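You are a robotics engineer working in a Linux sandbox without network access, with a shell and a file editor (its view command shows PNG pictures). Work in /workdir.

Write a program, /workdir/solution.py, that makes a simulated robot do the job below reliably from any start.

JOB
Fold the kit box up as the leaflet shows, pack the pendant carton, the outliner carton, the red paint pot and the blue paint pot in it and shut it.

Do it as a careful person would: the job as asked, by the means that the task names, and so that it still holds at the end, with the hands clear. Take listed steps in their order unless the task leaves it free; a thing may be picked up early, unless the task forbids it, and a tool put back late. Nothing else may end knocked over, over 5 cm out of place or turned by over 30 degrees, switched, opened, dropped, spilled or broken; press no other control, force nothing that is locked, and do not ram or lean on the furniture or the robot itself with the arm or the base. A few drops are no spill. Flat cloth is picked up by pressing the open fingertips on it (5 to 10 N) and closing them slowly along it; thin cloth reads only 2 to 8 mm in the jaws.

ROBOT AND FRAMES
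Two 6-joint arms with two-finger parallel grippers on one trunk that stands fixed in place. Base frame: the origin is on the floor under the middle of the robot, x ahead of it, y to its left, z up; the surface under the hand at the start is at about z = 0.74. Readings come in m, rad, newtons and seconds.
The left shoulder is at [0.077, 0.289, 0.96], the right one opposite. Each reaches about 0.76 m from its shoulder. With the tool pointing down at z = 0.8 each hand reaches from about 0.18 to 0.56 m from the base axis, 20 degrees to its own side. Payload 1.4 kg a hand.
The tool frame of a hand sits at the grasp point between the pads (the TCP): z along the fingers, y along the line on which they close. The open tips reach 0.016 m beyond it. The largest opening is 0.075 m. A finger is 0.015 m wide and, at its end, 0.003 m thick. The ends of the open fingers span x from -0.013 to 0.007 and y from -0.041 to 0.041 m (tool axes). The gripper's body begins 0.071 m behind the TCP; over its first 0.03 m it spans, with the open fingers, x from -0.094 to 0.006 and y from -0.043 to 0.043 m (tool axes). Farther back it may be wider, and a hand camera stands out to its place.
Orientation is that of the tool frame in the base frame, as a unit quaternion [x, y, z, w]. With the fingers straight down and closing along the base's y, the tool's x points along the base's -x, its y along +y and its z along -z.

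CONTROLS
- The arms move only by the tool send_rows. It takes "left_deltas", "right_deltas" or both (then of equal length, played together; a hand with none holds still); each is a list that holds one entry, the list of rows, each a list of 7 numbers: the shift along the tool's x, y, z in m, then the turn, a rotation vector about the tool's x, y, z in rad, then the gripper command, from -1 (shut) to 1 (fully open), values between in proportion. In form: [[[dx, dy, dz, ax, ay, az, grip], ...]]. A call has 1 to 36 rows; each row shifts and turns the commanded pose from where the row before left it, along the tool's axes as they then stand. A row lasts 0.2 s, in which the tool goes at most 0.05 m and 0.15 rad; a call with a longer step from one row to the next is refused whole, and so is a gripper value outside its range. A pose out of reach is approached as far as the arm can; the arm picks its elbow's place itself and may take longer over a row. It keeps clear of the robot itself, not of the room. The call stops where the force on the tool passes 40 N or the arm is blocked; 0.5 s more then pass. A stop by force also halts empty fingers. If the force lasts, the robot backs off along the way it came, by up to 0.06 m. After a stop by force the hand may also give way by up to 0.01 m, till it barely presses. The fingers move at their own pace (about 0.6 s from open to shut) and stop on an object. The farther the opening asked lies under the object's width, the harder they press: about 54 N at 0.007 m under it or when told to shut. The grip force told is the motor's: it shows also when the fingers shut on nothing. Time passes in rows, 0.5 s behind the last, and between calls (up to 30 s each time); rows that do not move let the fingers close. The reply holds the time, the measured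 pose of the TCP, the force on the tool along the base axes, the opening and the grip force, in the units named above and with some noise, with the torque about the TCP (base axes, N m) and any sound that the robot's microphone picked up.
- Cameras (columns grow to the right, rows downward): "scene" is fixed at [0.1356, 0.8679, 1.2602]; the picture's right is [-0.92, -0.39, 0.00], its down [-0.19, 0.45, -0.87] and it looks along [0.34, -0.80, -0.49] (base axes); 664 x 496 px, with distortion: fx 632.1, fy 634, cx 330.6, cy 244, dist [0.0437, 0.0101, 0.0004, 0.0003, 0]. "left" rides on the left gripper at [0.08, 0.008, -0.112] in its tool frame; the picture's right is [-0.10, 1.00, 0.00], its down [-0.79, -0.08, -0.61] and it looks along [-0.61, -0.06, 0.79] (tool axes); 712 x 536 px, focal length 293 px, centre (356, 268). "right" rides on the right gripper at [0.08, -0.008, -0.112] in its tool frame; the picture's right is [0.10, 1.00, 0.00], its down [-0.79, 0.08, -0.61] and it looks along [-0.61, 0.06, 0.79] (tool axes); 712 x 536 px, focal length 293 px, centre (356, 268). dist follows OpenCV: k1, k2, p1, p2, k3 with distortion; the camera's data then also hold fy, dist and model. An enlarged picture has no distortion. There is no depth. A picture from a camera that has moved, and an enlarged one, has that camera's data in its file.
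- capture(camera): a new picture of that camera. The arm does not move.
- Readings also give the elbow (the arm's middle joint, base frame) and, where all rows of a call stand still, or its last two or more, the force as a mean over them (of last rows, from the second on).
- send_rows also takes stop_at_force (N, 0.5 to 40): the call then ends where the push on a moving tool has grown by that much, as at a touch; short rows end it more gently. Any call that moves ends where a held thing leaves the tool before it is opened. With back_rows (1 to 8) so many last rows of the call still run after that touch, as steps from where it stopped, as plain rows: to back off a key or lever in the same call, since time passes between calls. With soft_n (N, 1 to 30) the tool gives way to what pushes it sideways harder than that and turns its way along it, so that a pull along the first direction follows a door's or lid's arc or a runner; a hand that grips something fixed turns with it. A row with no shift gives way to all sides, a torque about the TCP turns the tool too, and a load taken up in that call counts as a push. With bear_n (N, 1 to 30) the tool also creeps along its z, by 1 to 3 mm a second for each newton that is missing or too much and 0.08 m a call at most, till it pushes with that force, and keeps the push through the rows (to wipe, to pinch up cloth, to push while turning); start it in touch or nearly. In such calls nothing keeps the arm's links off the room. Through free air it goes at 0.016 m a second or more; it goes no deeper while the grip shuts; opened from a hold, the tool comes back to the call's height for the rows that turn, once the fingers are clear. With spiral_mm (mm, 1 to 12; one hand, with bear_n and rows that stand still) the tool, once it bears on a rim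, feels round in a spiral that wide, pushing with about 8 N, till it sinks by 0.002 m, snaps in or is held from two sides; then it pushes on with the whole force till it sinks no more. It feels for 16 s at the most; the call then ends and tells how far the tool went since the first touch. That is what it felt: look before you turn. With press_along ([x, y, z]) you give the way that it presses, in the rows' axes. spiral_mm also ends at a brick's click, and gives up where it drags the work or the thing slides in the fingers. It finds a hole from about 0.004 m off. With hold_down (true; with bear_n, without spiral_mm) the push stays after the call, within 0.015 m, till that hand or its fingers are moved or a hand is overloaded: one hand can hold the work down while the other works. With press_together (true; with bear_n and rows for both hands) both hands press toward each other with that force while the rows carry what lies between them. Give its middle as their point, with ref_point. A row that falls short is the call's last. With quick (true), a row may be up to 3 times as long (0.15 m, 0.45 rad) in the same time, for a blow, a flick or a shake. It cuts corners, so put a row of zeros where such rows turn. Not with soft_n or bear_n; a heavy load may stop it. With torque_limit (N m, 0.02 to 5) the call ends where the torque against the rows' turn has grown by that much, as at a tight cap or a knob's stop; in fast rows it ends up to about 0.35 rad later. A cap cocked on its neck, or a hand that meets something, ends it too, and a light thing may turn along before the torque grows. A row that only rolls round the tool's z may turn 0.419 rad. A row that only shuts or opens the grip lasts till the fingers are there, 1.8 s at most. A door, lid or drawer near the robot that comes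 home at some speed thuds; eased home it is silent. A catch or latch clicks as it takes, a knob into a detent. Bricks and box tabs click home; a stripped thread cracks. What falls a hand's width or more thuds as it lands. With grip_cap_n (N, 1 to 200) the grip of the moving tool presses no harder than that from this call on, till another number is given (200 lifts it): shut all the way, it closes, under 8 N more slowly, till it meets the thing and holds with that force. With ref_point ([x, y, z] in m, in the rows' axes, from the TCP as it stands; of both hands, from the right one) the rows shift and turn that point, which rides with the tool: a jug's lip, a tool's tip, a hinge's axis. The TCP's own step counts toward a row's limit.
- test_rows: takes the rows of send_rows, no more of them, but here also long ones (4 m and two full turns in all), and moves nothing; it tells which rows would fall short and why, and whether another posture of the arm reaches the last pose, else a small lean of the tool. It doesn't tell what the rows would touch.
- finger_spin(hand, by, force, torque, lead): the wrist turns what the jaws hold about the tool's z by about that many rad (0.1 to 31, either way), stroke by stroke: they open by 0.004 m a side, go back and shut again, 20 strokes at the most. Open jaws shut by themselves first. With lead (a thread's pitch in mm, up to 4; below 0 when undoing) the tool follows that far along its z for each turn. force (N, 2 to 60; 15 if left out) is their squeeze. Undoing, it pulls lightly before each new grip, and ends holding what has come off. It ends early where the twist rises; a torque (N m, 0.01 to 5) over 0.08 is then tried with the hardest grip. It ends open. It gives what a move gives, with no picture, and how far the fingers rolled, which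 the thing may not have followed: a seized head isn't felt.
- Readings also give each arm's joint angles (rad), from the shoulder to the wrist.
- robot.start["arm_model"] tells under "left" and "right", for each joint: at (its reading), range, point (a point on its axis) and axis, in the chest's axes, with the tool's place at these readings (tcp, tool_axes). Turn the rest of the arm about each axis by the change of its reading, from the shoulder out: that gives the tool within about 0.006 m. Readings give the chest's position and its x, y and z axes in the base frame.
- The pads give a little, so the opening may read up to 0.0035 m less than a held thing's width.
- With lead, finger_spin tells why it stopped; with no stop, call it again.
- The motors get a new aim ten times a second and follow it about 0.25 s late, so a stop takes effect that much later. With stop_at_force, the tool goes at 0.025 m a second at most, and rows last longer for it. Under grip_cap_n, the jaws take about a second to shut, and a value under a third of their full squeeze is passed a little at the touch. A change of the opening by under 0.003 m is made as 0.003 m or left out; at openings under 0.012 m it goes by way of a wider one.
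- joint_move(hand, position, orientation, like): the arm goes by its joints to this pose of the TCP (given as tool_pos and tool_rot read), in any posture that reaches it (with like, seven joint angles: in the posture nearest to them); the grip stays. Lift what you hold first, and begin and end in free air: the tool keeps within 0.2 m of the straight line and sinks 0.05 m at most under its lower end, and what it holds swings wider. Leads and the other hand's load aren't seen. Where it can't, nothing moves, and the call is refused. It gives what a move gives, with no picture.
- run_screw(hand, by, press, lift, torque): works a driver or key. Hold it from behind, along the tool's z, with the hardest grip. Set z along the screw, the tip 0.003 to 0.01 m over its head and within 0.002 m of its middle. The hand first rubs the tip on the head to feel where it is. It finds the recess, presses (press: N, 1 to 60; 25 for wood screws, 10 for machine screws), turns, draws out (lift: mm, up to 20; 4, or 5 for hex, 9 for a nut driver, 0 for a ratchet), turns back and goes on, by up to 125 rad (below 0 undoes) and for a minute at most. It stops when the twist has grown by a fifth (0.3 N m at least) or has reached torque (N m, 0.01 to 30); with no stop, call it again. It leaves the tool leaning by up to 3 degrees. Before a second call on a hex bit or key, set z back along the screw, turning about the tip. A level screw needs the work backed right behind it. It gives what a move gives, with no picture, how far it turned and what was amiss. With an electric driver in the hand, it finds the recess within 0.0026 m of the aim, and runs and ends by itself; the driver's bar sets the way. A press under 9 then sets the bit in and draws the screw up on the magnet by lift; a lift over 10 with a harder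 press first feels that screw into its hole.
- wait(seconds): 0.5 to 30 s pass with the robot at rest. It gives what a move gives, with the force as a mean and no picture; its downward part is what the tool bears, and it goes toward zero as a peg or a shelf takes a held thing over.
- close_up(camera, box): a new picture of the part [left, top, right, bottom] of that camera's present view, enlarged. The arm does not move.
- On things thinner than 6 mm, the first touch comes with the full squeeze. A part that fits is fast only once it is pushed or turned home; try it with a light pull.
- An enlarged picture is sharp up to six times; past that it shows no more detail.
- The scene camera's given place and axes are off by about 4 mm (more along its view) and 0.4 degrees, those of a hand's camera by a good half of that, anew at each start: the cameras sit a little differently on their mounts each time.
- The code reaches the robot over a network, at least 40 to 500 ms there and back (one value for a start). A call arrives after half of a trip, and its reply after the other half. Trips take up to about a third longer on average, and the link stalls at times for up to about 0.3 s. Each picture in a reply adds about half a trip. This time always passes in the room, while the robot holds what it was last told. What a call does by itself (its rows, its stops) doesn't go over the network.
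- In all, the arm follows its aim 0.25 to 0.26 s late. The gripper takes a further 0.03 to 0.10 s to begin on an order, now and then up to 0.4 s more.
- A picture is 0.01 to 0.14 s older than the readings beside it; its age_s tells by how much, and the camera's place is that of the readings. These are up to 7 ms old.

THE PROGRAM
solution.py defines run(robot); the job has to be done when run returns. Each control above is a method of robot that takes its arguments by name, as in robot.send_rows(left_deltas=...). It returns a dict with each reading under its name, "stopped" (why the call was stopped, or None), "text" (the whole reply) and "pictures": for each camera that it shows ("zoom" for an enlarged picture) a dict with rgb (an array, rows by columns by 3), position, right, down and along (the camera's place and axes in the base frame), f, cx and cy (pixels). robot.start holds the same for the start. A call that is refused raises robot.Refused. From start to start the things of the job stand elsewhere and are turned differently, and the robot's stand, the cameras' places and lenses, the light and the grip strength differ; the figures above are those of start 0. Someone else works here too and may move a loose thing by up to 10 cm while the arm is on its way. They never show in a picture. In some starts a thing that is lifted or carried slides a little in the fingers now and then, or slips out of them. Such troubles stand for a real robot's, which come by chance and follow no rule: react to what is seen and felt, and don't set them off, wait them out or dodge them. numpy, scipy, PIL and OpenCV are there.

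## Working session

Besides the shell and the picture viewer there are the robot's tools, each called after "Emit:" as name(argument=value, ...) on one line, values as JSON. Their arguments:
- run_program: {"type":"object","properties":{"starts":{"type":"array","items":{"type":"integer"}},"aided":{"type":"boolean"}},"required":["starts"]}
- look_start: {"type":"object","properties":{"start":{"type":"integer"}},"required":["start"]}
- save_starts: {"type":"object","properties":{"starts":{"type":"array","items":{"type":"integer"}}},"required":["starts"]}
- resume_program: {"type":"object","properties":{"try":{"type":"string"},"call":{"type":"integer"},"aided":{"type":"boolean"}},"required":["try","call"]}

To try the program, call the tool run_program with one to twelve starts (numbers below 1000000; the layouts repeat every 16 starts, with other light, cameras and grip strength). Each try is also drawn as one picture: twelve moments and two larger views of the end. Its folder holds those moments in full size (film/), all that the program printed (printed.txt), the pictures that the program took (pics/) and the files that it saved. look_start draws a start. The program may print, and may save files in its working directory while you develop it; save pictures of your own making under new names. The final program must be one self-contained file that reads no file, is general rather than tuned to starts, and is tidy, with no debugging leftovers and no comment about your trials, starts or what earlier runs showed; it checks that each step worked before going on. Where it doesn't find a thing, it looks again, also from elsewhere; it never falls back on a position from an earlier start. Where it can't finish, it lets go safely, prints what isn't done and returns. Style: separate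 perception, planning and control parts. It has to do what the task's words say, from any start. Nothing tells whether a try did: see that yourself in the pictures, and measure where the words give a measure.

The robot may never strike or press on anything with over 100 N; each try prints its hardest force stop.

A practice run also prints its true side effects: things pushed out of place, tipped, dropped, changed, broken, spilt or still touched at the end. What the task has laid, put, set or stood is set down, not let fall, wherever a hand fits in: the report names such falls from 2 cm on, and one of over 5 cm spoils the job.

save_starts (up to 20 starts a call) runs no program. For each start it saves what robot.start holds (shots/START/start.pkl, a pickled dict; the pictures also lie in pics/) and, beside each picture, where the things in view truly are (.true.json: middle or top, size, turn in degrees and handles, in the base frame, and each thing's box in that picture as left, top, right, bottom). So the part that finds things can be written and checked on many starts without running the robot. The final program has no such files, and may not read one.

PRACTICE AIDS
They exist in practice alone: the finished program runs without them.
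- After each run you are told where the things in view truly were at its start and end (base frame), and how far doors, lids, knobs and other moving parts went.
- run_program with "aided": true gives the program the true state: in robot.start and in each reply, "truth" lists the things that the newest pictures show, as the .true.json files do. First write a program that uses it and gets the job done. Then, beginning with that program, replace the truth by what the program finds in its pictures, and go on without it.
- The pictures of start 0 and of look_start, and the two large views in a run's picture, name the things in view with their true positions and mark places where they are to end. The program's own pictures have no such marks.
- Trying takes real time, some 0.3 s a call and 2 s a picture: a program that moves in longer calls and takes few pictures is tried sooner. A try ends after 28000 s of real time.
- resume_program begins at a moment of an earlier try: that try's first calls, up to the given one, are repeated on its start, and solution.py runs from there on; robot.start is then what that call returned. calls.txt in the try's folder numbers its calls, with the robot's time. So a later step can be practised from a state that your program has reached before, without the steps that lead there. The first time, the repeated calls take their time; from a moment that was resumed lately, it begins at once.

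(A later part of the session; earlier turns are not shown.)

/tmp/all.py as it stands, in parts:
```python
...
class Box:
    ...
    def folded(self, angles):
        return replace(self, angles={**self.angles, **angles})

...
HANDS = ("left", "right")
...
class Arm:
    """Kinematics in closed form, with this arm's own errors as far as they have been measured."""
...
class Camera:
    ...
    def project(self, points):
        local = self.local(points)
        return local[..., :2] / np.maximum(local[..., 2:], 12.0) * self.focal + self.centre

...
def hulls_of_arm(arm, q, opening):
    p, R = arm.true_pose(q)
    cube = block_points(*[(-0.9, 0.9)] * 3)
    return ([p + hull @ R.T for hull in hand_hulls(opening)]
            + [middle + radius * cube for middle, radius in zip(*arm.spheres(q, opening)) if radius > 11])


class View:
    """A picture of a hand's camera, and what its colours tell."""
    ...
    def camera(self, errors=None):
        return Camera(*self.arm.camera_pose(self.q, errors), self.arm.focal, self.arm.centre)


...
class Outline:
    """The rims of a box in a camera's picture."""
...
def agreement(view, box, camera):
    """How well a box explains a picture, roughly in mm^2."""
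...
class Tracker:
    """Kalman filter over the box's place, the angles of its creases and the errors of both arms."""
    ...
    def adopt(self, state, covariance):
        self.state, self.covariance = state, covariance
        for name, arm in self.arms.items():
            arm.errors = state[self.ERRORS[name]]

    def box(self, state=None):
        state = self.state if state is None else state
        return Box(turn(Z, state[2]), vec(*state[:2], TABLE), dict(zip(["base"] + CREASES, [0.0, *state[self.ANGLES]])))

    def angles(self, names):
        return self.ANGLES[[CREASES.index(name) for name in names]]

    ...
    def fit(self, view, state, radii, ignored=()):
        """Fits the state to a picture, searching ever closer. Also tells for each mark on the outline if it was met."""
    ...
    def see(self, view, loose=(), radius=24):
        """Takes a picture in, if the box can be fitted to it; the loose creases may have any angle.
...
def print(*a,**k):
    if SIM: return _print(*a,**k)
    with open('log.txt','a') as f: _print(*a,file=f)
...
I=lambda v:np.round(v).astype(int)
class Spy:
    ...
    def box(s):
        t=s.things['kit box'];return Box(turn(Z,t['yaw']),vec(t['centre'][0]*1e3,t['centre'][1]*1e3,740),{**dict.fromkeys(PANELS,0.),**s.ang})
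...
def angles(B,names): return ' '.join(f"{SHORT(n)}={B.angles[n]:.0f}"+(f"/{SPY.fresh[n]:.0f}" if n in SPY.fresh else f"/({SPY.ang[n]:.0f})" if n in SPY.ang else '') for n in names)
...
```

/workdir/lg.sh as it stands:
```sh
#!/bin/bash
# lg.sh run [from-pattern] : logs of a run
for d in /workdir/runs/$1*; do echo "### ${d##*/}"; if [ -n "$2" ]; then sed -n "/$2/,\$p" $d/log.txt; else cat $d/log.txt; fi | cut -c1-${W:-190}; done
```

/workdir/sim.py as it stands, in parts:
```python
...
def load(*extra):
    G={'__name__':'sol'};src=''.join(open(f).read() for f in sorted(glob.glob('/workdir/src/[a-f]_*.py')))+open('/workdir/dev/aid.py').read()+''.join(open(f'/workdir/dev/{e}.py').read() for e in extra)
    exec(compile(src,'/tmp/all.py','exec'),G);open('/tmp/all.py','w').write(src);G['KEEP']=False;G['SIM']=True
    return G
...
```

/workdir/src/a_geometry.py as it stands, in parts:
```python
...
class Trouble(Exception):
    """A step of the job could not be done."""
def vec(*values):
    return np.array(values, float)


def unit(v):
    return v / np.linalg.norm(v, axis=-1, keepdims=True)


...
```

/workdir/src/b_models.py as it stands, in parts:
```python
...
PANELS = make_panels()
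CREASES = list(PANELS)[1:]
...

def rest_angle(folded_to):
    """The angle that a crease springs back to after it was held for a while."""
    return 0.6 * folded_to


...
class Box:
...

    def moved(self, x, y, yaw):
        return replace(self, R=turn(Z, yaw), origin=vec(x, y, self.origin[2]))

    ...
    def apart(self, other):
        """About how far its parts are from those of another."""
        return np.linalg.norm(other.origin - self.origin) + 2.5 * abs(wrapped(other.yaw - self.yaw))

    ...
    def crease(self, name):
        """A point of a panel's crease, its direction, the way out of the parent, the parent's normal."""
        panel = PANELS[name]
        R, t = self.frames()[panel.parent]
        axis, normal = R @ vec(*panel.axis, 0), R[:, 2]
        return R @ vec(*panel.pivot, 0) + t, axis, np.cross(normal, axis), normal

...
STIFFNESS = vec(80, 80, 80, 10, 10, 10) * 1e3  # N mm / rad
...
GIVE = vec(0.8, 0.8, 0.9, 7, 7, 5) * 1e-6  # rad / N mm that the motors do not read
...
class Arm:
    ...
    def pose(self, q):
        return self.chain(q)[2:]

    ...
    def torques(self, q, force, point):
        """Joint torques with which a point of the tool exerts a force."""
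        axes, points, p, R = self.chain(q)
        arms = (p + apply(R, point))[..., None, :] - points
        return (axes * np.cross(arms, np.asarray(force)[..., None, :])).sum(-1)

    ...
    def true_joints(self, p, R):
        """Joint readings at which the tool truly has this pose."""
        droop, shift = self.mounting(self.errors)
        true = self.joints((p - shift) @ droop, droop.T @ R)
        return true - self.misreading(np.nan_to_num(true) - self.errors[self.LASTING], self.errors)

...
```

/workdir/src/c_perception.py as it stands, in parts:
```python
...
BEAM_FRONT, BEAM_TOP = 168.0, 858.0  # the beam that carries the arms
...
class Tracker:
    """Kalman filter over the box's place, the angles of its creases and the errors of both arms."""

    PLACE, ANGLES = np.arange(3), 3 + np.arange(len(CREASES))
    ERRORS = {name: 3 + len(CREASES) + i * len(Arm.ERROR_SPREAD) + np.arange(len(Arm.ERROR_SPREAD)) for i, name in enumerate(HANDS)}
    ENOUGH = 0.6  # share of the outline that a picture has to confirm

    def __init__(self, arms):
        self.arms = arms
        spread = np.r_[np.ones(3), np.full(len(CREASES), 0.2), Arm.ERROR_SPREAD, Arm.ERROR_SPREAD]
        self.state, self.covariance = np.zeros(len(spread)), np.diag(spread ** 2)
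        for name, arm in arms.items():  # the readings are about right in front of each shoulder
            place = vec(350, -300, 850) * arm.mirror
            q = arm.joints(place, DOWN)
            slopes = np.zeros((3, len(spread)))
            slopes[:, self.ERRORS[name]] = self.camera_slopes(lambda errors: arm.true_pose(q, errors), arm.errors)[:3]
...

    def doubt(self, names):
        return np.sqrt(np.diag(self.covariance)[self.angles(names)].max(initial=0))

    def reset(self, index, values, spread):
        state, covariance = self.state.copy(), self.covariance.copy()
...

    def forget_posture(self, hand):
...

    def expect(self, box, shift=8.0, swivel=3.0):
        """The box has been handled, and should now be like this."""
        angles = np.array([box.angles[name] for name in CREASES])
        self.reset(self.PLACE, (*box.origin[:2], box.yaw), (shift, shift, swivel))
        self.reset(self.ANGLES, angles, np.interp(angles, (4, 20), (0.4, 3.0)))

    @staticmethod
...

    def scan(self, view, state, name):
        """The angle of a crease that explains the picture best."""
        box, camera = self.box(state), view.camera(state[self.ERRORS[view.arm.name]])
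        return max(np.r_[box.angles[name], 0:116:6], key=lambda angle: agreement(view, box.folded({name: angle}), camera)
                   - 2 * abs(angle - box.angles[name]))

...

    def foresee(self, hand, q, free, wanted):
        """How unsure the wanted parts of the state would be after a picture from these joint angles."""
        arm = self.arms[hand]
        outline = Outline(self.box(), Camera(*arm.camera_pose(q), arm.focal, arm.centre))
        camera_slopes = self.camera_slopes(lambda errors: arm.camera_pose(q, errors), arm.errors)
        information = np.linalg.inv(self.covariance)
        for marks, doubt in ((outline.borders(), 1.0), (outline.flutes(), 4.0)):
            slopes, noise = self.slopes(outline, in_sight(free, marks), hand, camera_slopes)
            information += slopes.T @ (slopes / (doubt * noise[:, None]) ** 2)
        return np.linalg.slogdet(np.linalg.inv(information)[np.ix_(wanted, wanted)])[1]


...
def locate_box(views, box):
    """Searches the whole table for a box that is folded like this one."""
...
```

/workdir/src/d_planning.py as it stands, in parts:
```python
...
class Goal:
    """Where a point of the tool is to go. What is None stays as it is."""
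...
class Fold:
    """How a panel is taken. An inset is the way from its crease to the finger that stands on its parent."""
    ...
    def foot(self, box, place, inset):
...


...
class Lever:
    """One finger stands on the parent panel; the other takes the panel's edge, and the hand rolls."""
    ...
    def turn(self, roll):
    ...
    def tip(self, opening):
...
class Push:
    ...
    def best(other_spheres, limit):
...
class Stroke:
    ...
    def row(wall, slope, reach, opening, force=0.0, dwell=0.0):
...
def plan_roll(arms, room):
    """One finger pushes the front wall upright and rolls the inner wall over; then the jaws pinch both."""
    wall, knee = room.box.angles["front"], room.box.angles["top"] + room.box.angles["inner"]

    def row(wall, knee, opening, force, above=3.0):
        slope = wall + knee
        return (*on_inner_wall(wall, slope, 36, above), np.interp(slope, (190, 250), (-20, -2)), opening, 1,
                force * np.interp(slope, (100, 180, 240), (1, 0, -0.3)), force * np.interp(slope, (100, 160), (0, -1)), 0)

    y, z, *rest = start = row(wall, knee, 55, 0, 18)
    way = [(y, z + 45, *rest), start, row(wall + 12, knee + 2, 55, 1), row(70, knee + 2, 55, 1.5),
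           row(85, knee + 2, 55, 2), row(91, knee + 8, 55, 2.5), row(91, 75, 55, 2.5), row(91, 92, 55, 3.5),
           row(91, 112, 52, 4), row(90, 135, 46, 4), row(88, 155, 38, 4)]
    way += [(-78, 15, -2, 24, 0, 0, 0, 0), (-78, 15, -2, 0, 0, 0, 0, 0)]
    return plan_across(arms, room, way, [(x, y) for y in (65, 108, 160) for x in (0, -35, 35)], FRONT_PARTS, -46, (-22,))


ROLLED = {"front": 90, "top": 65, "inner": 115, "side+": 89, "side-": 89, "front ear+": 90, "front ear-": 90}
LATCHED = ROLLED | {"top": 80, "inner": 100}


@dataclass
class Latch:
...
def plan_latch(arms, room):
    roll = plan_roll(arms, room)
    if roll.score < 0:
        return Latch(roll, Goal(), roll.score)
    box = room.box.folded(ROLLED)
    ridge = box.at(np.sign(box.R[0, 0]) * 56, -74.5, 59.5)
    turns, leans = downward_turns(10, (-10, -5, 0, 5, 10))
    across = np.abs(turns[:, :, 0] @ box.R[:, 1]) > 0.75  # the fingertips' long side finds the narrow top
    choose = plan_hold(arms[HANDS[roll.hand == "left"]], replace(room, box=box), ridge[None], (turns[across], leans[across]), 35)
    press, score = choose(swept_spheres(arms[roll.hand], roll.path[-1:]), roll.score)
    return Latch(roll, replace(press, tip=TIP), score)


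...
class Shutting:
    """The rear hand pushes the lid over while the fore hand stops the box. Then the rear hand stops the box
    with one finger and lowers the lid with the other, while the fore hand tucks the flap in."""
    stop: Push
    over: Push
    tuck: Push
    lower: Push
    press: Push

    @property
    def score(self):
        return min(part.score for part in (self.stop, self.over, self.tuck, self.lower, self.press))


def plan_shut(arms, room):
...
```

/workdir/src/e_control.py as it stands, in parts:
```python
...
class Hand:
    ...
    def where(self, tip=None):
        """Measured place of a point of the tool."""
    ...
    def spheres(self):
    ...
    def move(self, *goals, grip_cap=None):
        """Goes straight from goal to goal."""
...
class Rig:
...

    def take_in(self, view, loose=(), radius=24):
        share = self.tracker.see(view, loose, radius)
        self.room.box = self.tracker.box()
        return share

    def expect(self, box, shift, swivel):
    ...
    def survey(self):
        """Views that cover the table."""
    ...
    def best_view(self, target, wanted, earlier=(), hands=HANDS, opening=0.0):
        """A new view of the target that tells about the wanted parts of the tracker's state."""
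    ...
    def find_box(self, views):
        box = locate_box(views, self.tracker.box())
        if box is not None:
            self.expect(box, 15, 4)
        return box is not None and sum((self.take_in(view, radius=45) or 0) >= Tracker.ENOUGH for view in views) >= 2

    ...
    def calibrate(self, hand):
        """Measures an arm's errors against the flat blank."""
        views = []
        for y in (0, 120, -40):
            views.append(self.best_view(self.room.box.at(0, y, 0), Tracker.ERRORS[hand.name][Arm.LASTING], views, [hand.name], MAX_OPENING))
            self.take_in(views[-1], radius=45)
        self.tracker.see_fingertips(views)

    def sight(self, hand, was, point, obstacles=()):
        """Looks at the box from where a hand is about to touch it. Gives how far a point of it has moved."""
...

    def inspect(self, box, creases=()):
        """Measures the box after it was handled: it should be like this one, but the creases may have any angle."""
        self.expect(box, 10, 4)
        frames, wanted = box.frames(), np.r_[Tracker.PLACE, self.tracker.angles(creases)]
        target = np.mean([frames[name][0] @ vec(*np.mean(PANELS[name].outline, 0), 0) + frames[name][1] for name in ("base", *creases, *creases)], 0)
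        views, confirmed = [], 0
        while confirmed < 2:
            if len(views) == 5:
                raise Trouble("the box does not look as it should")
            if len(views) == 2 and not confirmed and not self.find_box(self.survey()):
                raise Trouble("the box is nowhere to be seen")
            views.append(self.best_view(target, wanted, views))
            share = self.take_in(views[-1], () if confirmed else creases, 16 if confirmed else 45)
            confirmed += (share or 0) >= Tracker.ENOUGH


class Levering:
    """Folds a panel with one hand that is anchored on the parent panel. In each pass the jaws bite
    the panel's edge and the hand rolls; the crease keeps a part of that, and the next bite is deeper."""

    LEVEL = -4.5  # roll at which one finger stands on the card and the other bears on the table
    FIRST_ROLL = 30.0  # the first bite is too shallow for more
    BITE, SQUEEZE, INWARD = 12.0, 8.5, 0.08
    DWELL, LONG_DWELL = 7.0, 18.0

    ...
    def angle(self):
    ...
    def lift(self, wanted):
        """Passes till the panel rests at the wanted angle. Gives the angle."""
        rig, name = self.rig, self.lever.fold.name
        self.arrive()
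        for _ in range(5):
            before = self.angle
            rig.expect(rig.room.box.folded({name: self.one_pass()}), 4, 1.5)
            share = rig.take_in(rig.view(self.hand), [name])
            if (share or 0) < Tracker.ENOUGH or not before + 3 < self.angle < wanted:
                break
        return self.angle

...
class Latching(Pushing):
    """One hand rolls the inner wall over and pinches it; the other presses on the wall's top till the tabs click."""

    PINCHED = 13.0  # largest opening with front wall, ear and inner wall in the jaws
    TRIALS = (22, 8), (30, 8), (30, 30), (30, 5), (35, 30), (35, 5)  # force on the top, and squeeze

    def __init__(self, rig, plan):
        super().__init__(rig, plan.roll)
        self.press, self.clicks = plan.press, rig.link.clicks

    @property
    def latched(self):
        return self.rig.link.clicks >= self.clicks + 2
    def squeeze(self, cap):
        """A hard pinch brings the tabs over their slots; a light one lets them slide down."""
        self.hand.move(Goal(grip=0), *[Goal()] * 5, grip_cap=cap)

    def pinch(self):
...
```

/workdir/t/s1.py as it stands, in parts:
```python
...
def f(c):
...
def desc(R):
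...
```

```bash
cd /workdir; W=190 ./lg.sh 053
```

```text
### 053_start0
== latching the front wall (call 688, t 0, real 0)
  slide left 1.00 [-81   0  32] by [ 1 78]
  box [373 123] 13 [1 3] s+=78/77 s-=81/80 | 93[1] 95 95
  push right 0.94 (9 -17,-23) (9 -17,-23) hold [  0 108] (90 -0,-0)
    [ -46 -152   70] e [ 0 -3  1] F [ 1  2 -3] sl [0 1] [-1 -2] front=38 inner=44 s+=77 be+=88 s-=80 be-=92 fe-=90
    [ -46 -120   83] e [-1  1  0] F [ 0  1 -2] sl [0 1] [-1 -2] front=50 inner=48 s+=77 be+=88 s-=80 be-=92 fe-=90
    [-46 -88  91] e [-1 -1 -2] F [ 0  1 -1] sl [0 1] [-1 -2] front=67 top=4 inner=52 be+=88 fe+=85 s-=80 be-=92 fe-=90
    [-46 -65  90] e [-1 -1 -2] F [ 0  1 -1] sl [0 1] [-1 -2] front=81 top=4 inner=54 be+=88 fe+=87 s-=80 be-=92 fe-=90
    [-46 -53  85] e [-1 -4 -2] F [ 0  2 -2] sl [0 1] [-1 -2] front=87 top=5 inner=57 be+=88 fe+=89 s-=80 be-=92 fe-=90
    [-46 -46  73] e [-2 -2 -2] F [ 1  2 -4] sl [0 1] [-1 -2] front=90 top=8 inner=71 be+=88 fe+=91 s-=80 be-=92 fe-=90
    [-46 -44  62] e [-1 -2  1] F [ 1  2 -6] sl [0 1] [-1 -2] front=91 top=7 inner=82 be+=88 fe+=92 s-=80 be-=92 fe-=92
    [-46 -46  50] e [-1  2  8] F [  3   3 -10] sl [0 1] [-1 -2] front=91 top=9 inner=89 be+=88 fe+=92 s-=80 be-=92 fe-=93
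    [-46 -54  38] e [ 3 13 12] F [  3   1 -12] sl [0 1] [-1 -2] front=91 top=10 inner=99 be+=88 fe+=91 s-=81 be-=92 fe-=91
    [-46 -65  31] e [ 4 17 12] F [  3  -1 -12] sl [1 1] [-1 -2] front=90 top=12 inner=108 be+=88 fe+=90 s-=82 be-=92 fe-=90
    [-46 -78  15] e [ 3 12 21] F [  4   1 -11] sl [1 1] [-1 -2] front=90 top=14 inner=112 be+=88 fe+=90 s-=83 be-=92 fe-=90
    cap 8 w10.5 S8 pin [-42 -77  33] [  2   3 -10] oth [  2.1 108.5   5.8] -26 [  0  -1 -29] [  2   1 -22] lag 48 box [-1 -2] front=90 top=52 inner=121 s-=88
    press (80 10,5)
SOUND 745 click, click
    cap 8 w9.7 S4 pin [-40 -77  26] [ 1  0 -6] oth [ 55.3 -75.3  61.3] -22 [  0   1 -21] [  0  -1 -19] lag 72 box [-1 -1] front=90 top=80 inner=100 s+=89 s-=89
  box [372 122] 13 [0 1] front=89/90 top=60/79 inner=111/100 s+=90/89 be+=92/88 s-=89/89 | 92[1] 96[1] 92 95 98
  push right 0.85 (13 -21,-7) (9 -17,-23) hold [  0 108] (30 -0,-0)
    [-46 -58  29] e [-3  1 -2] F [0 0 1] sl [0 3] [-1 -1] front=90 top=79 inner=100 be+=88 fe+=90 s-=89 be-=92 fe-=90
    [-46 -69  24] e [-3 -5 -5] F [ 0 -1  1] sl [0 3] [-1 -1] front=90 top=78 inner=100 be+=88 fe+=90 s-=89 be-=92 fe-=90
    [-46 -83  27] e [-2 11 -2] F [-1 -4  4] sl [1 2] [-1 -1] front=90 top=78 inner=100 be+=88 fe+=90 s-=89 be-=92 fe-=90
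    [-46 -76  27] e [-3  4 -1] F [-1 -4  3] sl [1 2] [-1 -1] front=90 top=78 inner=100 be+=88 fe+=90 s-=89 be-=92 fe-=90
    [-46 -77  25] e [-3  3 -3] F [-1 -5  3] sl [1 2] [-1 -1] front=90 top=78 inner=100 be+=88 fe+=90 s-=89 be-=92 fe-=90
    [-46 -46  73] e [  0 -18  -7] F [ 0  1 -1] sl [0 3] [-1 -1] front=90 top=78 inner=101 be+=88 fe+=90 s-=89 be-=92 fe-=90
    [-46 -44  62] e [ -4 -16  -9] F [ 0  1 -1] sl [0 3] [-1 -1] front=90 top=78 inner=101 be+=88 fe+=90 s-=89 be-=92 fe-=90
    [-46 -46  50] e [-4 -5 -7] F [-1 -1  1] sl [0 3] [-1 -1] front=90 top=78 inner=101 be+=88 fe+=90 s-=89 be-=92 fe-=90
    [-46 -54  38] e [-1 -2 -2] F [-1 -1  1] sl [1 2] [-1 -1] front=90 top=78 inner=101 be+=88 fe+=90 s-=89 be-=92 fe-=90
    [-46 -65  31] e [ 0 -2  0] F [0 0 0] sl [1 2] [-1 -1] front=90 top=78 inner=101 be+=88 fe+=90 s-=89 be-=92 fe-=90
    [-46 -78  15] e [-1  0  1] F [0 0 1] sl [1 2] [-1 -1] front=90 top=78 inner=101 be+=88 fe+=90 s-=89 be-=92 fe-=90
    cap 8 w9.0 S32 pin [-46 -75  16] [ 0  1 -4] oth [  0.9 108.5   5.4] -26 [  0   0 -25] [ -2   1 -24] lag 39 box [-1 -1] front=90 top=79 inner=102 s-=89
    press (80 10,10)
    cap 8 w8.8 S30 pin [-45 -76  16] [ 2  3 -3] oth [ 54.9 -76.2  60.9] -22 [  0   0 -23] [ -2  -1 -18] lag 70 box [ 0 -1] front=90 top=79 inner=102 s+=89 s-=89
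    cap 8 w8.8 S31 pin [-45 -76  16] [ 2  2 -3] oth [ 55.1 -76.2  62.2] -30 [  0   0 -31] [  2  -3 -26] lag 101 box [ 0 -1] front=90 top=79 inner=101 s+=89 s-=89
    cap 30 w8.8 S31 pin [-44 -77  16] [ 3  2 -4] oth [ 54.9 -76.3  62. ] -30 [  0   0 -31] [  2  -3 -26] lag 102 box [ 0 -1] front=90 top=79 inner=101 s+=89 s-=89
    cap 5 w8.8 S31 pin [-44 -77  16] [ 2  2 -4] oth [ 54.3 -75.8  61.1] -30 [  0   0 -31] [  2  -3 -27] lag 101 box [ 0 -1] front=90 top=79 inner=101 s+=89 s-=89
    cap 30 w8.8 S31 pin [-44 -77  15] [ 2  2 -5] oth [ 52.1 -74.9  57. ] -35 [  0   1 -35] [  3  -3 -30] lag 115 box [ 1 -1] front=90 top=79 inner=101 s+=89 s-=89
    cap 5 w8.8 S31 pin [-44 -77  15] [ 1  1 -5] oth [ 52.1 -74.9  57. ] -35 [  0   1 -35] [  1  -2 -30] lag 116 box [ 1 -1] front=90 top=79 inner=101 s+=89 s-=89
  box [376 120] 13 [2 0] front=88/90 top=56/78 inner=121/101 s+=89/89 be+=93/88 s-=89/89 | 96[2] 96[3] 89 95 98
  push right 0.85 (12 -21,-7) (9 -17,-23) hold [  0 108] (90 -0,-0)
    [-46 -62  27] e [-1 -2 -2] F [0 0 1] sl [1 3] [-1  1] front=90 top=78 inner=101 be+=88 fe+=90 s-=89 be-=92 fe-=90
    [-46 -74  24] e [-4 -1 -4] F [ 0 -1  1] sl [1 3] [-1  1] front=90 top=78 inner=101 be+=88 fe+=90 s-=89 be-=92 fe-=90
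    [-46 -86  25] e [-4 12 -2] F [ 0 -4  3] sl [1 3] [-1  1] front=90 top=78 inner=101 be+=88 fe+=90 s-=89 be-=92 fe-=90
    [-46 -80  26] e [-5  6 -1] F [ 1 -4  1] sl [1 3] [0 0] front=90 top=78 inner=101 be+=88 fe+=90 s-=89 be-=92 fe-=90
    [-46 -81  25] e [-4  7  1] F [ 1 -5  0] sl [1 3] [0 0] front=90 top=78 inner=101 be+=88 fe+=90 s-=89 be-=92 fe-=90
    [-46 -46  73] e [  2 -23 -10] F [0 0 0] sl [1 2] [ 0 -1] front=90 top=78 inner=101 be+=88 fe+=90 s-=89 be-=92 fe-=90
    [-46 -44  62] e [ -2 -17 -10] F [ 0  1 -1] sl [1 2] [ 0 -1] front=90 top=78 inner=101 be+=88 fe+=90 s-=89 be-=92 fe-=90
    [-46 -46  50] e [-2 -8 -6] F [ 0  1 -1] sl [1 2] [ 0 -1] front=90 top=78 inner=101 be+=88 fe+=90 s-=89 be-=92 fe-=90
    [-46 -54  38] e [-1 -2 -2] F [ 0  0 -1] sl [1 2] [ 0 -1] front=90 top=78 inner=101 be+=88 fe+=90 s-=89 be-=92 fe-=90
    [-46 -65  31] e [ 1 -3 -1] F [ 0  0 -1] sl [1 2] [ 0 -1] front=90 top=78 inner=101 be+=88 fe+=90 s-=89 be-=92 fe-=90
    [-46 -78  15] e [4 5 5] F [ 1  0 -1] sl [1 2] [ 0 -1] front=90 top=78 inner=101 be+=88 fe+=90 s-=89 be-=92 fe-=90
    cap 8 w9.0 S29 pin [-42 -76  19] [ 2  4 -4] oth [ -3.3 107.8   4.9] -26 [  0   1 -24] [ -2   0 -21] lag 53 box [ 0 -1] front=90 top=78 inner=102 s-=89
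    press (80 10,5)
    cap 8 w8.9 S28 pin [-41 -76  19] [ 2  2 -4] oth [ 57.5 -74.5  61.4] -22 [  0   0 -22] [ -3   0 -21] lag 77 box [2 0] front=90 top=78 inner=102 s+=89 s-=89
    cap 8 w8.9 S29 pin [-41 -76  19] [ 2  3 -3] oth [ 55.1 -73.9  60.3] -30 [  0   1 -30] [ -1  -2 -27] lag 103 box [2 0] front=90 top=78 inner=102 s+=89 s-=89
    cap 30 w8.9 S29 pin [-41 -76  19] [ 0  1 -4] oth [ 55.6 -74.2  60.2] -30 [  0   1 -30] [  0  -1 -28] lag 104 box [2 0] front=90 top=79 inner=102 s+=89 s-=89
    cap 5 w8.9 S28 pin [-41 -76  19] [ 0  0 -3] oth [ 55.4 -74.1  59.8] -30 [  0   1 -30] [  0  -2 -28] lag 103 box [2 0] front=90 top=79 inner=102 s+=89 s-=89
    cap 30 w8.9 S28 pin [-41 -76  19] [ 0  1 -4] oth [ 54.4 -73.3  56.8] -35 [  0   1 -34] [  1  -1 -32] lag 118 box [2 0] front=90 top=79 inner=102 s+=89 s-=89
    cap 5 w8.9 S29 pin [-41 -76  19] [ 0  1 -3] oth [ 54.4 -73.3  56.8] -35 [  0   1 -34] [  1  -2 -31] lag 118 box [2 0] front=90 top=79 inner=101 s+=89 s-=89
  box [379 119] 12 [1 0] front=88/90 top=55/78 inner=121/101 s+=89/89 be+=93/88 s-=89/89 | 92[2] 96[3] 77 96 97
  push right 0.85 (12 -21,-6) (8 -17,-23) hold [  0 108] (90 -0,-0)
    [-46 -62  27] e [-2 -2  0] F [0 0 0] sl [1 3] [-1  1] front=90 top=78 inner=101 be+=88 fe+=90 s-=89 be-=92 fe-=90
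    [-46 -73  24] e [-3  0 -3] F [ 0 -1  1] sl [1 3] [-1  1] front=90 top=78 inner=101 be+=88 fe+=90 s-=89 be-=92 fe-=90
    [-46 -86  25] e [-2 11 -3] F [-1 -4  3] sl [1 3] [-1  1] front=90 top=78 inner=101 be+=88 fe+=90 s-=89 be-=92 fe-=90
    [-46 -79  26] e [-4  6 -3] F [ 0 -5  3] sl [1 4] [-1  1] front=90 top=78 inner=101 be+=88 fe+=90 s-=89 be-=92 fe-=90
    [-46 -81  25] e [-3  6 -2] F [ 0 -6  2] sl [1 4] [-1  1] front=90 top=78 inner=101 be+=88 fe+=90 s-=89 be-=92 fe-=90
    [-46 -46  73] e [  0 -24  -8] F [ 0  1 -1] sl [1 3] [-1  1] front=90 top=78 inner=101 be+=88 fe+=90 s-=89 be-=92 fe-=90
    [-46 -44  62] e [ -4 -17 -10] F [ 1  2 -2] sl [1 3] [-1  1] front=90 top=78 inner=101 be+=88 fe+=90 s-=89 be-=92 fe-=90
    [-46 -46  50] e [-3 -7 -5] F [ 0  1 -2] sl [1 3] [-1  1] front=90 top=78 inner=101 be+=88 fe+=90 s-=89 be-=92 fe-=90
    [-46 -54  38] e [-2 -4 -3] F [ 0  0 -2] sl [1 3] [-1  1] front=90 top=78 inner=101 be+=88 fe+=90 s-=89 be-=92 fe-=90
    [-46 -65  31] e [ 0 -1 -1] F [0 0 0] sl [1 3] [-1  1] front=90 top=78 inner=101 be+=88 fe+=90 s-=89 be-=92 fe-=90
    [-46 -78  15] e [1 2 3] F [0 0 0] sl [1 3] [-1  1] front=90 top=78 inner=101 be+=88 fe+=90 s-=89 be-=92 fe-=90
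    cap 8 w9.0 S36 pin [-43 -76  17] [ 1  0 -2] oth [ -0.9 110.3   5.8] -26 [  0   0 -27] [  1   1 -21] lag 51 box [-1  1] front=90 top=78 inner=102 s-=89
    press (80 10,5)
    cap 8 w8.8 S35 pin [-43 -77  17] [ 2  3 -2] oth [ 57.1 -75.7  61.7] -22 [  0   1 -21] [  0  -1 -21] lag 78 box [0 0] front=90 top=78 inner=102 s+=89 s-=89
    cap 8 w8.8 S35 pin [-42 -76  17] [ 1  2 -1] oth [ 54.1 -74.5  59. ] -30 [  0   1 -28] [  1  -2 -28] lag 104 box [0 0] front=90 top=78 inner=102 s+=89 s-=89
    cap 30 w8.8 S35 pin [-42 -76  17] [ 1  1 -2] oth [ 54.5 -74.8  59. ] -30 [  0   1 -28] [  0  -1 -28] lag 104 box [0 0] front=90 top=79 inner=102 s+=89 s-=89
    cap 5 w8.8 S35 pin [-42 -76  17] [ 0  0 -3] oth [ 54.5 -74.8  59. ] -30 [  0   1 -28] [  0  -1 -28] lag 104 box [ 0 -1] front=90 top=79 inner=102 s+=89 s-=89
STOP 955 stopped in row 3 (left hand): the arm was blocked; the commanded pose is now the measured 
Trying again: the left arm did not get through: stopped in row 3 (left hand): the arm was blocked; the commanded pose is now the measured one
    withdraw
TROUBLE the left arm did not get through: row 7 (row 7: the arm would meet the other arm; short by 0.007 m and 0.017 rad)
    withdraw
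parking the right arm did not get through: row 1 (row 1: the arm would meet the other arm; short by 0.016 m and 0.035 rad)
end call 958 t 2029
```

```bash
cd /workdir
cat > t/rp.py <<'E'
import sys;sys.path.insert(0,'/workdir')
from sim import *
G=load();globals().update({k:v for k,v in G.items() if k[0]!='_' and k not in('load','run','print')})
def opened(run):
    D=pickle.load(open(glob.glob(f'/workdir/runs/{run}*')[0]+'/data.pkl','rb'));A={h:Arm(h,D['start']) for h in HANDS};T=Tracker(A)
    G['SPY']=type('S',(),dict(shots=[]))
    return D,A,T
def view_of(A,s):
    h=s['cam'];o=HANDS[h=='left'];pic=dict(s['pic']);pic['rgb']=cv2.imdecode(pic['rgb'],1)
    return View(A[h],s['ws'][h],pic,hulls_of_arm(A[o],s['q'][o],s['ws'][o]))
def draw(v,T,box=None):
    im=np.uint8(np.clip(v.rgb*1.3,0,255))[...,::-1].copy();O=Outline(box or T.box(),v.camera())
    for p in O.camera.project(O.middle): cv2.circle(im,tuple(np.int32(p)),1,(0,255,0),-1)
    return im
E
cat > t/r1.py <<'E'
import sys;sys.path.insert(0,'/workdir/t')
from rp import *
D,A,T=opened('052_start9');ims=[]
for s in D['shots']:
    if 'back ear+' in s['step'] and s.get('see') and s['cam'] in HANDS and s['see'][0]['loose']:
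        e=s['see'][0];T.adopt(*e['before']);v=view_of(A,s);print(s['n'],s['cam'],e['loose'],{n:round(T.box().angles[n]) for n in e['loose']})
        state=T.fit(v,T.state,(45,32,24,16,10,6),e['loose'])[0];B=T.box(state);cam=v.camera(state[T.ERRORS[s['cam']]])
        for n in e['loose']: print(n,[int(agreement(v,B.folded({n:a}),cam)) for a in range(0,120,9)])
        ims.append(draw(v,T,B));print(T.see(v,e['loose'],e['radius']),{n:round(T.box().angles[n]) for n in e['loose']});ims.append(draw(v,T))
cv2.imwrite('/tmp/m.png',np.hstack(ims[:2]))
E
python3 t/r1.py
```

```text
307 left ('back ear+', 'side+') {'back ear+': 90, 'side+': 83}
back ear+ [79059, 79157, 79304, 79472, 79616, 79855, 80054, 80349, 80523, 80761, 81214, 81619, 81518, 81286]
side+ [81021, 81663, 82194, 82281, 82008, 81772, 81754, 81901, 81628, 81429, 80684, 79637, 78338, 76925]
0.8796296296296297 {'back ear+': 102, 'side+': 29}
```

View /tmp/m.png

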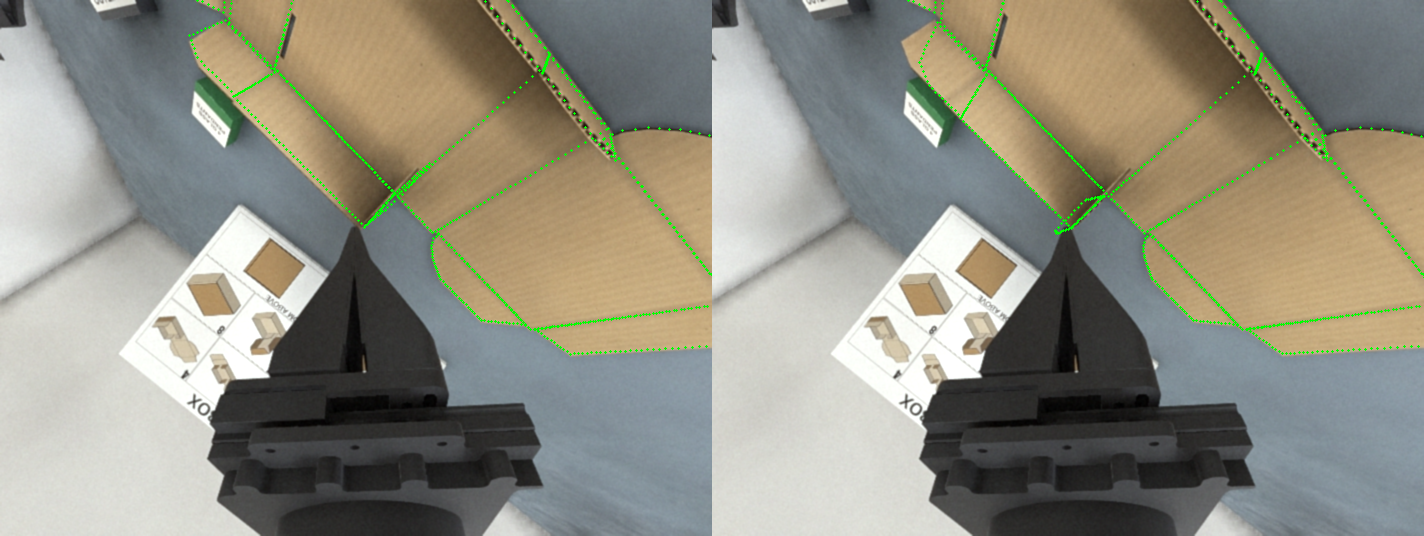

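```bash
cd /workdir; python3 - <<'E'
p='src/c_perception.py';s=open(p).read()
a=s.index('    def scan(self, view, state, name):');b=s.index('    def foresee(')
s=s[:a]+'''    def scan(self, views, loose):
        """Sets creases that may have any angle to those that explain the pictures best."""
        fitted = []
        for view in views:
            self.forget_posture(view.arm.name)
            state = self.fit(view, self.state, self.RADII[:-3], loose)[0]
            fitted.append((view, self.box(state), view.camera(state[self.ERRORS[view.arm.name]])))
        angles = {name: self.box().angles[name] for name in loose}

        def worth(name, angle):
            return (sum(agreement(view, box.folded(angles | {name: angle}), camera) for view, box, camera in fitted)
                    - 5 * abs(angle - self.box().angles[name]))

        for name in (*loose, *loose[-2::-1]):
            angles[name] = max(np.r_[angles[name], 0:116:6], key=partial(worth, name))
        self.reset(self.angles(loose), list(angles.values()), 7.0)

    def see(self, view, radius=24):
        """Takes a picture in, if the box can be fitted to it. Gives the share of the box's outline that was met,
        or None if too little of it is in sight."""
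        self.forget_posture(view.arm.name)
        state, covariance, met = self.fit(view, self.state, [each for each in self.RADII if each <= radius])
        share = met.mean() if len(met) >= 40 else None
        if share and share >= self.ENOUGH:
            self.adopt(state, covariance)
        return share

'''+s[b:]
s=s.replace('''    ENOUGH = 0.6  # share of the outline that a picture has to confirm
''','''    ENOUGH = 0.6  # share of the outline that a picture has to confirm
    RADII = 45, 32, 24, 16, 10, 8, 6, 5, 4, 3  # pixels within which edges are sought
''')
s=s.replace('''        self.reset(self.ANGLES, angles, np.interp(angles, (4, 20), (0.4, 3.0)))
''','''        fixed = np.isin(CREASES, list(LATCHED)) & box.latched
        self.reset(self.ANGLES, angles, np.where(fixed, 0.4, np.interp(angles, (4, 20), (0.4, max(swivel, 3.0)))))
''')
s=s.replace('''    def doubt(self, names):
        return np.sqrt(np.diag(self.covariance)[self.angles(names)].max(initial=0))

''','')
open(p,'w').write(s)
p='src/d_planning.py';s=open(p).read()
s=s.replace('''ROLLED = {"front": 90, "top": 65, "inner": 115, "side+": 89, "side-": 89, "front ear+": 90, "front ear-": 90}
LATCHED = ROLLED | {"top": 80, "inner": 100}


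''','')
s=s.replace('''           row(85, knee + 2, 55, 2), row(91, knee + 8, 55, 2.5), row(91, 75, 55, 2.5), row(91, 92, 55, 3.5),
           row(91, 112, 52, 4), row(90, 135, 46, 4), row(88, 155, 38, 4)]
''','''           row(85, knee + 2, 55, 2), row(91, knee + 8, 55, 2.5)]
    way += [row(*each) for each in ((91, 75, 55, 2.5), (91, 92, 55, 3.5), (91, 112, 52, 4), (90, 135, 46, 4), (88, 155, 38, 4))
            if each[1] > knee + 12]
''').replace("(turns[across], leans[across]), 35)","(turns[across], leans[across]), 32)")
open(p,'w').write(s)
p='src/b_models.py';s=open(p).read()
s=s.replace('''def rest_angle(folded_to):''','''ROLLED = {"front": 90, "top": 56, "inner": 120, "side+": 89, "side-": 89, "front ear+": 90, "front ear-": 90}
LATCHED = ROLLED | {"top": 79, "inner": 101}


def rest_angle(folded_to):''')
s=s.replace('''    def moved(self, x, y, yaw):''','''    @property
    def latched(self):
        return self.angles["front"] > 80 and self.angles["top"] > 70

    def moved(self, x, y, yaw):''')
open(p,'w').write(s)
p='src/e_control.py';s=open(p).read()
s=s.replace('''    def take_in(self, view, loose=(), radius=24):
        share = self.tracker.see(view, loose, radius)
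        self.room.box = self.tracker.box()
        return share
''','''    def take_in(self, view, radius=24):
        share = self.tracker.see(view, radius)
        self.room.box = self.tracker.box()
        return share

    def confirm(self, views, loose=()):
        """How many of the views show the box as it is thought to be, but for creases that may have any angle."""
        if loose:
            self.tracker.scan(views, loose)
        return sum((self.take_in(view, 45) or 0) >= Tracker.ENOUGH for view in views)
''')
s=s.replace("return box is not None and sum((self.take_in(view, radius=45) or 0) >= Tracker.ENOUGH for view in views) >= 2","return box is not None and self.confirm(views) >= 2")
s=s.replace("self.take_in(views[-1], radius=45)\n","self.take_in(views[-1], 45)\n")
a=s.index('    def inspect(self, box, creases=()):');b=s.index('class Levering:')
s=s[:a]+'''    def inspect(self, box, loose=()):
        """Measures the box after it was handled: it should be like this one, but loose creases may have any angle."""
        self.expect(box, 10, 5)
        frames, wanted = box.frames(), np.r_[Tracker.PLACE, self.tracker.angles(loose)]
        target = np.mean([frames[name][0] @ vec(*np.mean(PANELS[name].outline, 0), 0) + frames[name][1]
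                          for name in ("base", *loose, *loose)], 0)
        views = []
        for _ in range(4):
            before = self.tracker.state, self.tracker.covariance
            views.append(self.best_view(target, wanted, views))
            if len(views) > 1:
                if self.confirm(views, loose) >= 2:
                    return
                self.tracker.adopt(*before)
            if len(views) == 3:
                lost = locate_box(self.survey(), box)
                if lost is None:
                    raise Trouble("the box is nowhere to be seen")
                return self.inspect(lost, loose) if lost.apart(box) > 20 else None


'''+s[b:]
s=s.replace('''            share = rig.take_in(rig.view(self.hand), [name])
            if (share or 0) < Tracker.ENOUGH or not before + 3 < self.angle < wanted:''','''            if not rig.confirm([rig.view(self.hand)], [name]) or not before + 3 < self.angle < wanted:''')
s=s.replace("TRIALS = (22, 8), (30, 8), (30, 30), (30, 5), (35, 30), (35, 5)","TRIALS = (22, 8), (28, 8), (28, 30), (28, 6), (32, 30), (32, 6)")
s=s.replace('''        self.hand.move(Goal(grip=0), *[Goal()] * 5, grip_cap=cap)
''','''        if self.hand.squeeze > cap + 6:
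            self.hand.move(Goal(grip=self.hand.opening + 6), Goal())
        self.hand.move(Goal(grip=0), *[Goal()] * 5, grip_cap=cap)
''')
open(p,'w').write(s)
E
sed -n '/^def locate_box/,/^def /p' src/c_perception.py; head -20 src/a_geometry.py
cat > t/b1.py <<'E'
import sys;sys.path.insert(0,'/workdir/t')
from s1 import *
B=box(355,23,6,{});f=Fold("side-",53,(-25,),14,27,135);a=A['left']
ax,out=(unit(e*(1,1,0)) for e in B.crease('side-')[1:3]);l=Lever('left',f,-25,f.foot(B,-25,14),ax,out,1,0)
for roll in(0,-4.5):
  R=l.turn(roll);q=a.true_joints(l.foot-R@l.tip(75),R);F=-23*(Z+.08*out);qq=q+a.torques(q,F,l.tip(75))*(1/STIFFNESS+GIVE)
  for x in(q,qq):
    m,r=a.spheres(x,75);g=np.maximum(m[:,0]-BEAM_FRONT,m[:,2]-BEAM_TOP)-r;i=np.argsort(g)[:3];print(np.round(x,2),desc(a.pose(x)[1]),I(a.pose(x)[0]),[(int(k),I(m[k]).tolist(),int(g[k])) for k in i],I(m[-6:]).tolist())
E
python3 t/b1.py
```

```text
def locate_box(views, box):
    """Searches the whole table for a box that is folded like this one."""
    survey, points = Survey(views), box.moved(0, 0, 0).cloud()
    levels = 25 * np.round((points[:, 2] - TABLE) / 25)
    parts = [(survey.map("card", TABLE + level) * np.float32(np.mean(levels == level)), points[levels == level])
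             for level in set(levels)]
    origin, yaw, score = survey.match(parts, np.arange(-180, 180, 4))
    return box.moved(*origin[:2], yaw) if score > 0.25 else None


def item_pattern(survey, item, z, band):
"""Fold a mailer box from its flat blank, pack four things in it and shut it.

Lengths are in millimetres, forces in newtons, joint angles in radians, all other angles in degrees.
The parts: geometry, models (box, arm), perception, planning, control, and the job itself.
"""
import itertools
import re
from dataclasses import dataclass, field, replace
from functools import cached_property, partial

import cv2
import numpy as np
from scipy.spatial.transform import Rotation

# ======================================================================================
# Geometry
# ======================================================================================

X, Y, Z = np.eye(3)
DOWN = np.diag([-1.0, 1.0, -1.0])  # fingers down, closing along y
[ 1.1  0.8  1.7  0.7  1.6 -0.4] (-84 -0,0) [259 -14 760] [(60, [212, -26, 846], 28), (39, [211, -24, 815], 31), (41, [213, -44, 815], 33)] [[294, -111, 927], [263, -56, 1001], [238, -12, 1038], [212, 33, 1075], [187, 77, 1111], [162, 122, 1148]]
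[ 1.1  0.9  1.7  0.6  1.5 -0.4] (-84 7,-1) [235   3 711] [(39, [193, -9, 771], 13), (60, [199, -12, 802], 15), (41, [196, -29, 770], 16)] [[290, -97, 870], [262, -49, 948], [240, -10, 993], [218, 29, 1038], [195, 67, 1082], [173, 106, 1127]]
[ 1.1  0.8  1.7  0.6  1.6 -0.4] (-84 -5,-0) [258 -14 757] [(60, [205, -27, 839], 20), (39, [206, -25, 808], 26), (41, [208, -45, 808], 28)] [[278, -113, 926], [248, -56, 997], [224, -12, 1036], [201, 33, 1074], [178, 77, 1113], [154, 121, 1151]]
[ 1.1  0.9  1.8  0.6  1.5 -0.4] (-83 4,-2) [227   5 708] [(60, [188, -11, 797], 3), (39, [183, -7, 766], 3), (41, [186, -27, 765], 6)] [[274, -98, 868], [247, -48, 946], [227, -10, 992], [206, 28, 1038], [186, 66, 1084], [165, 104, 1130]]
```

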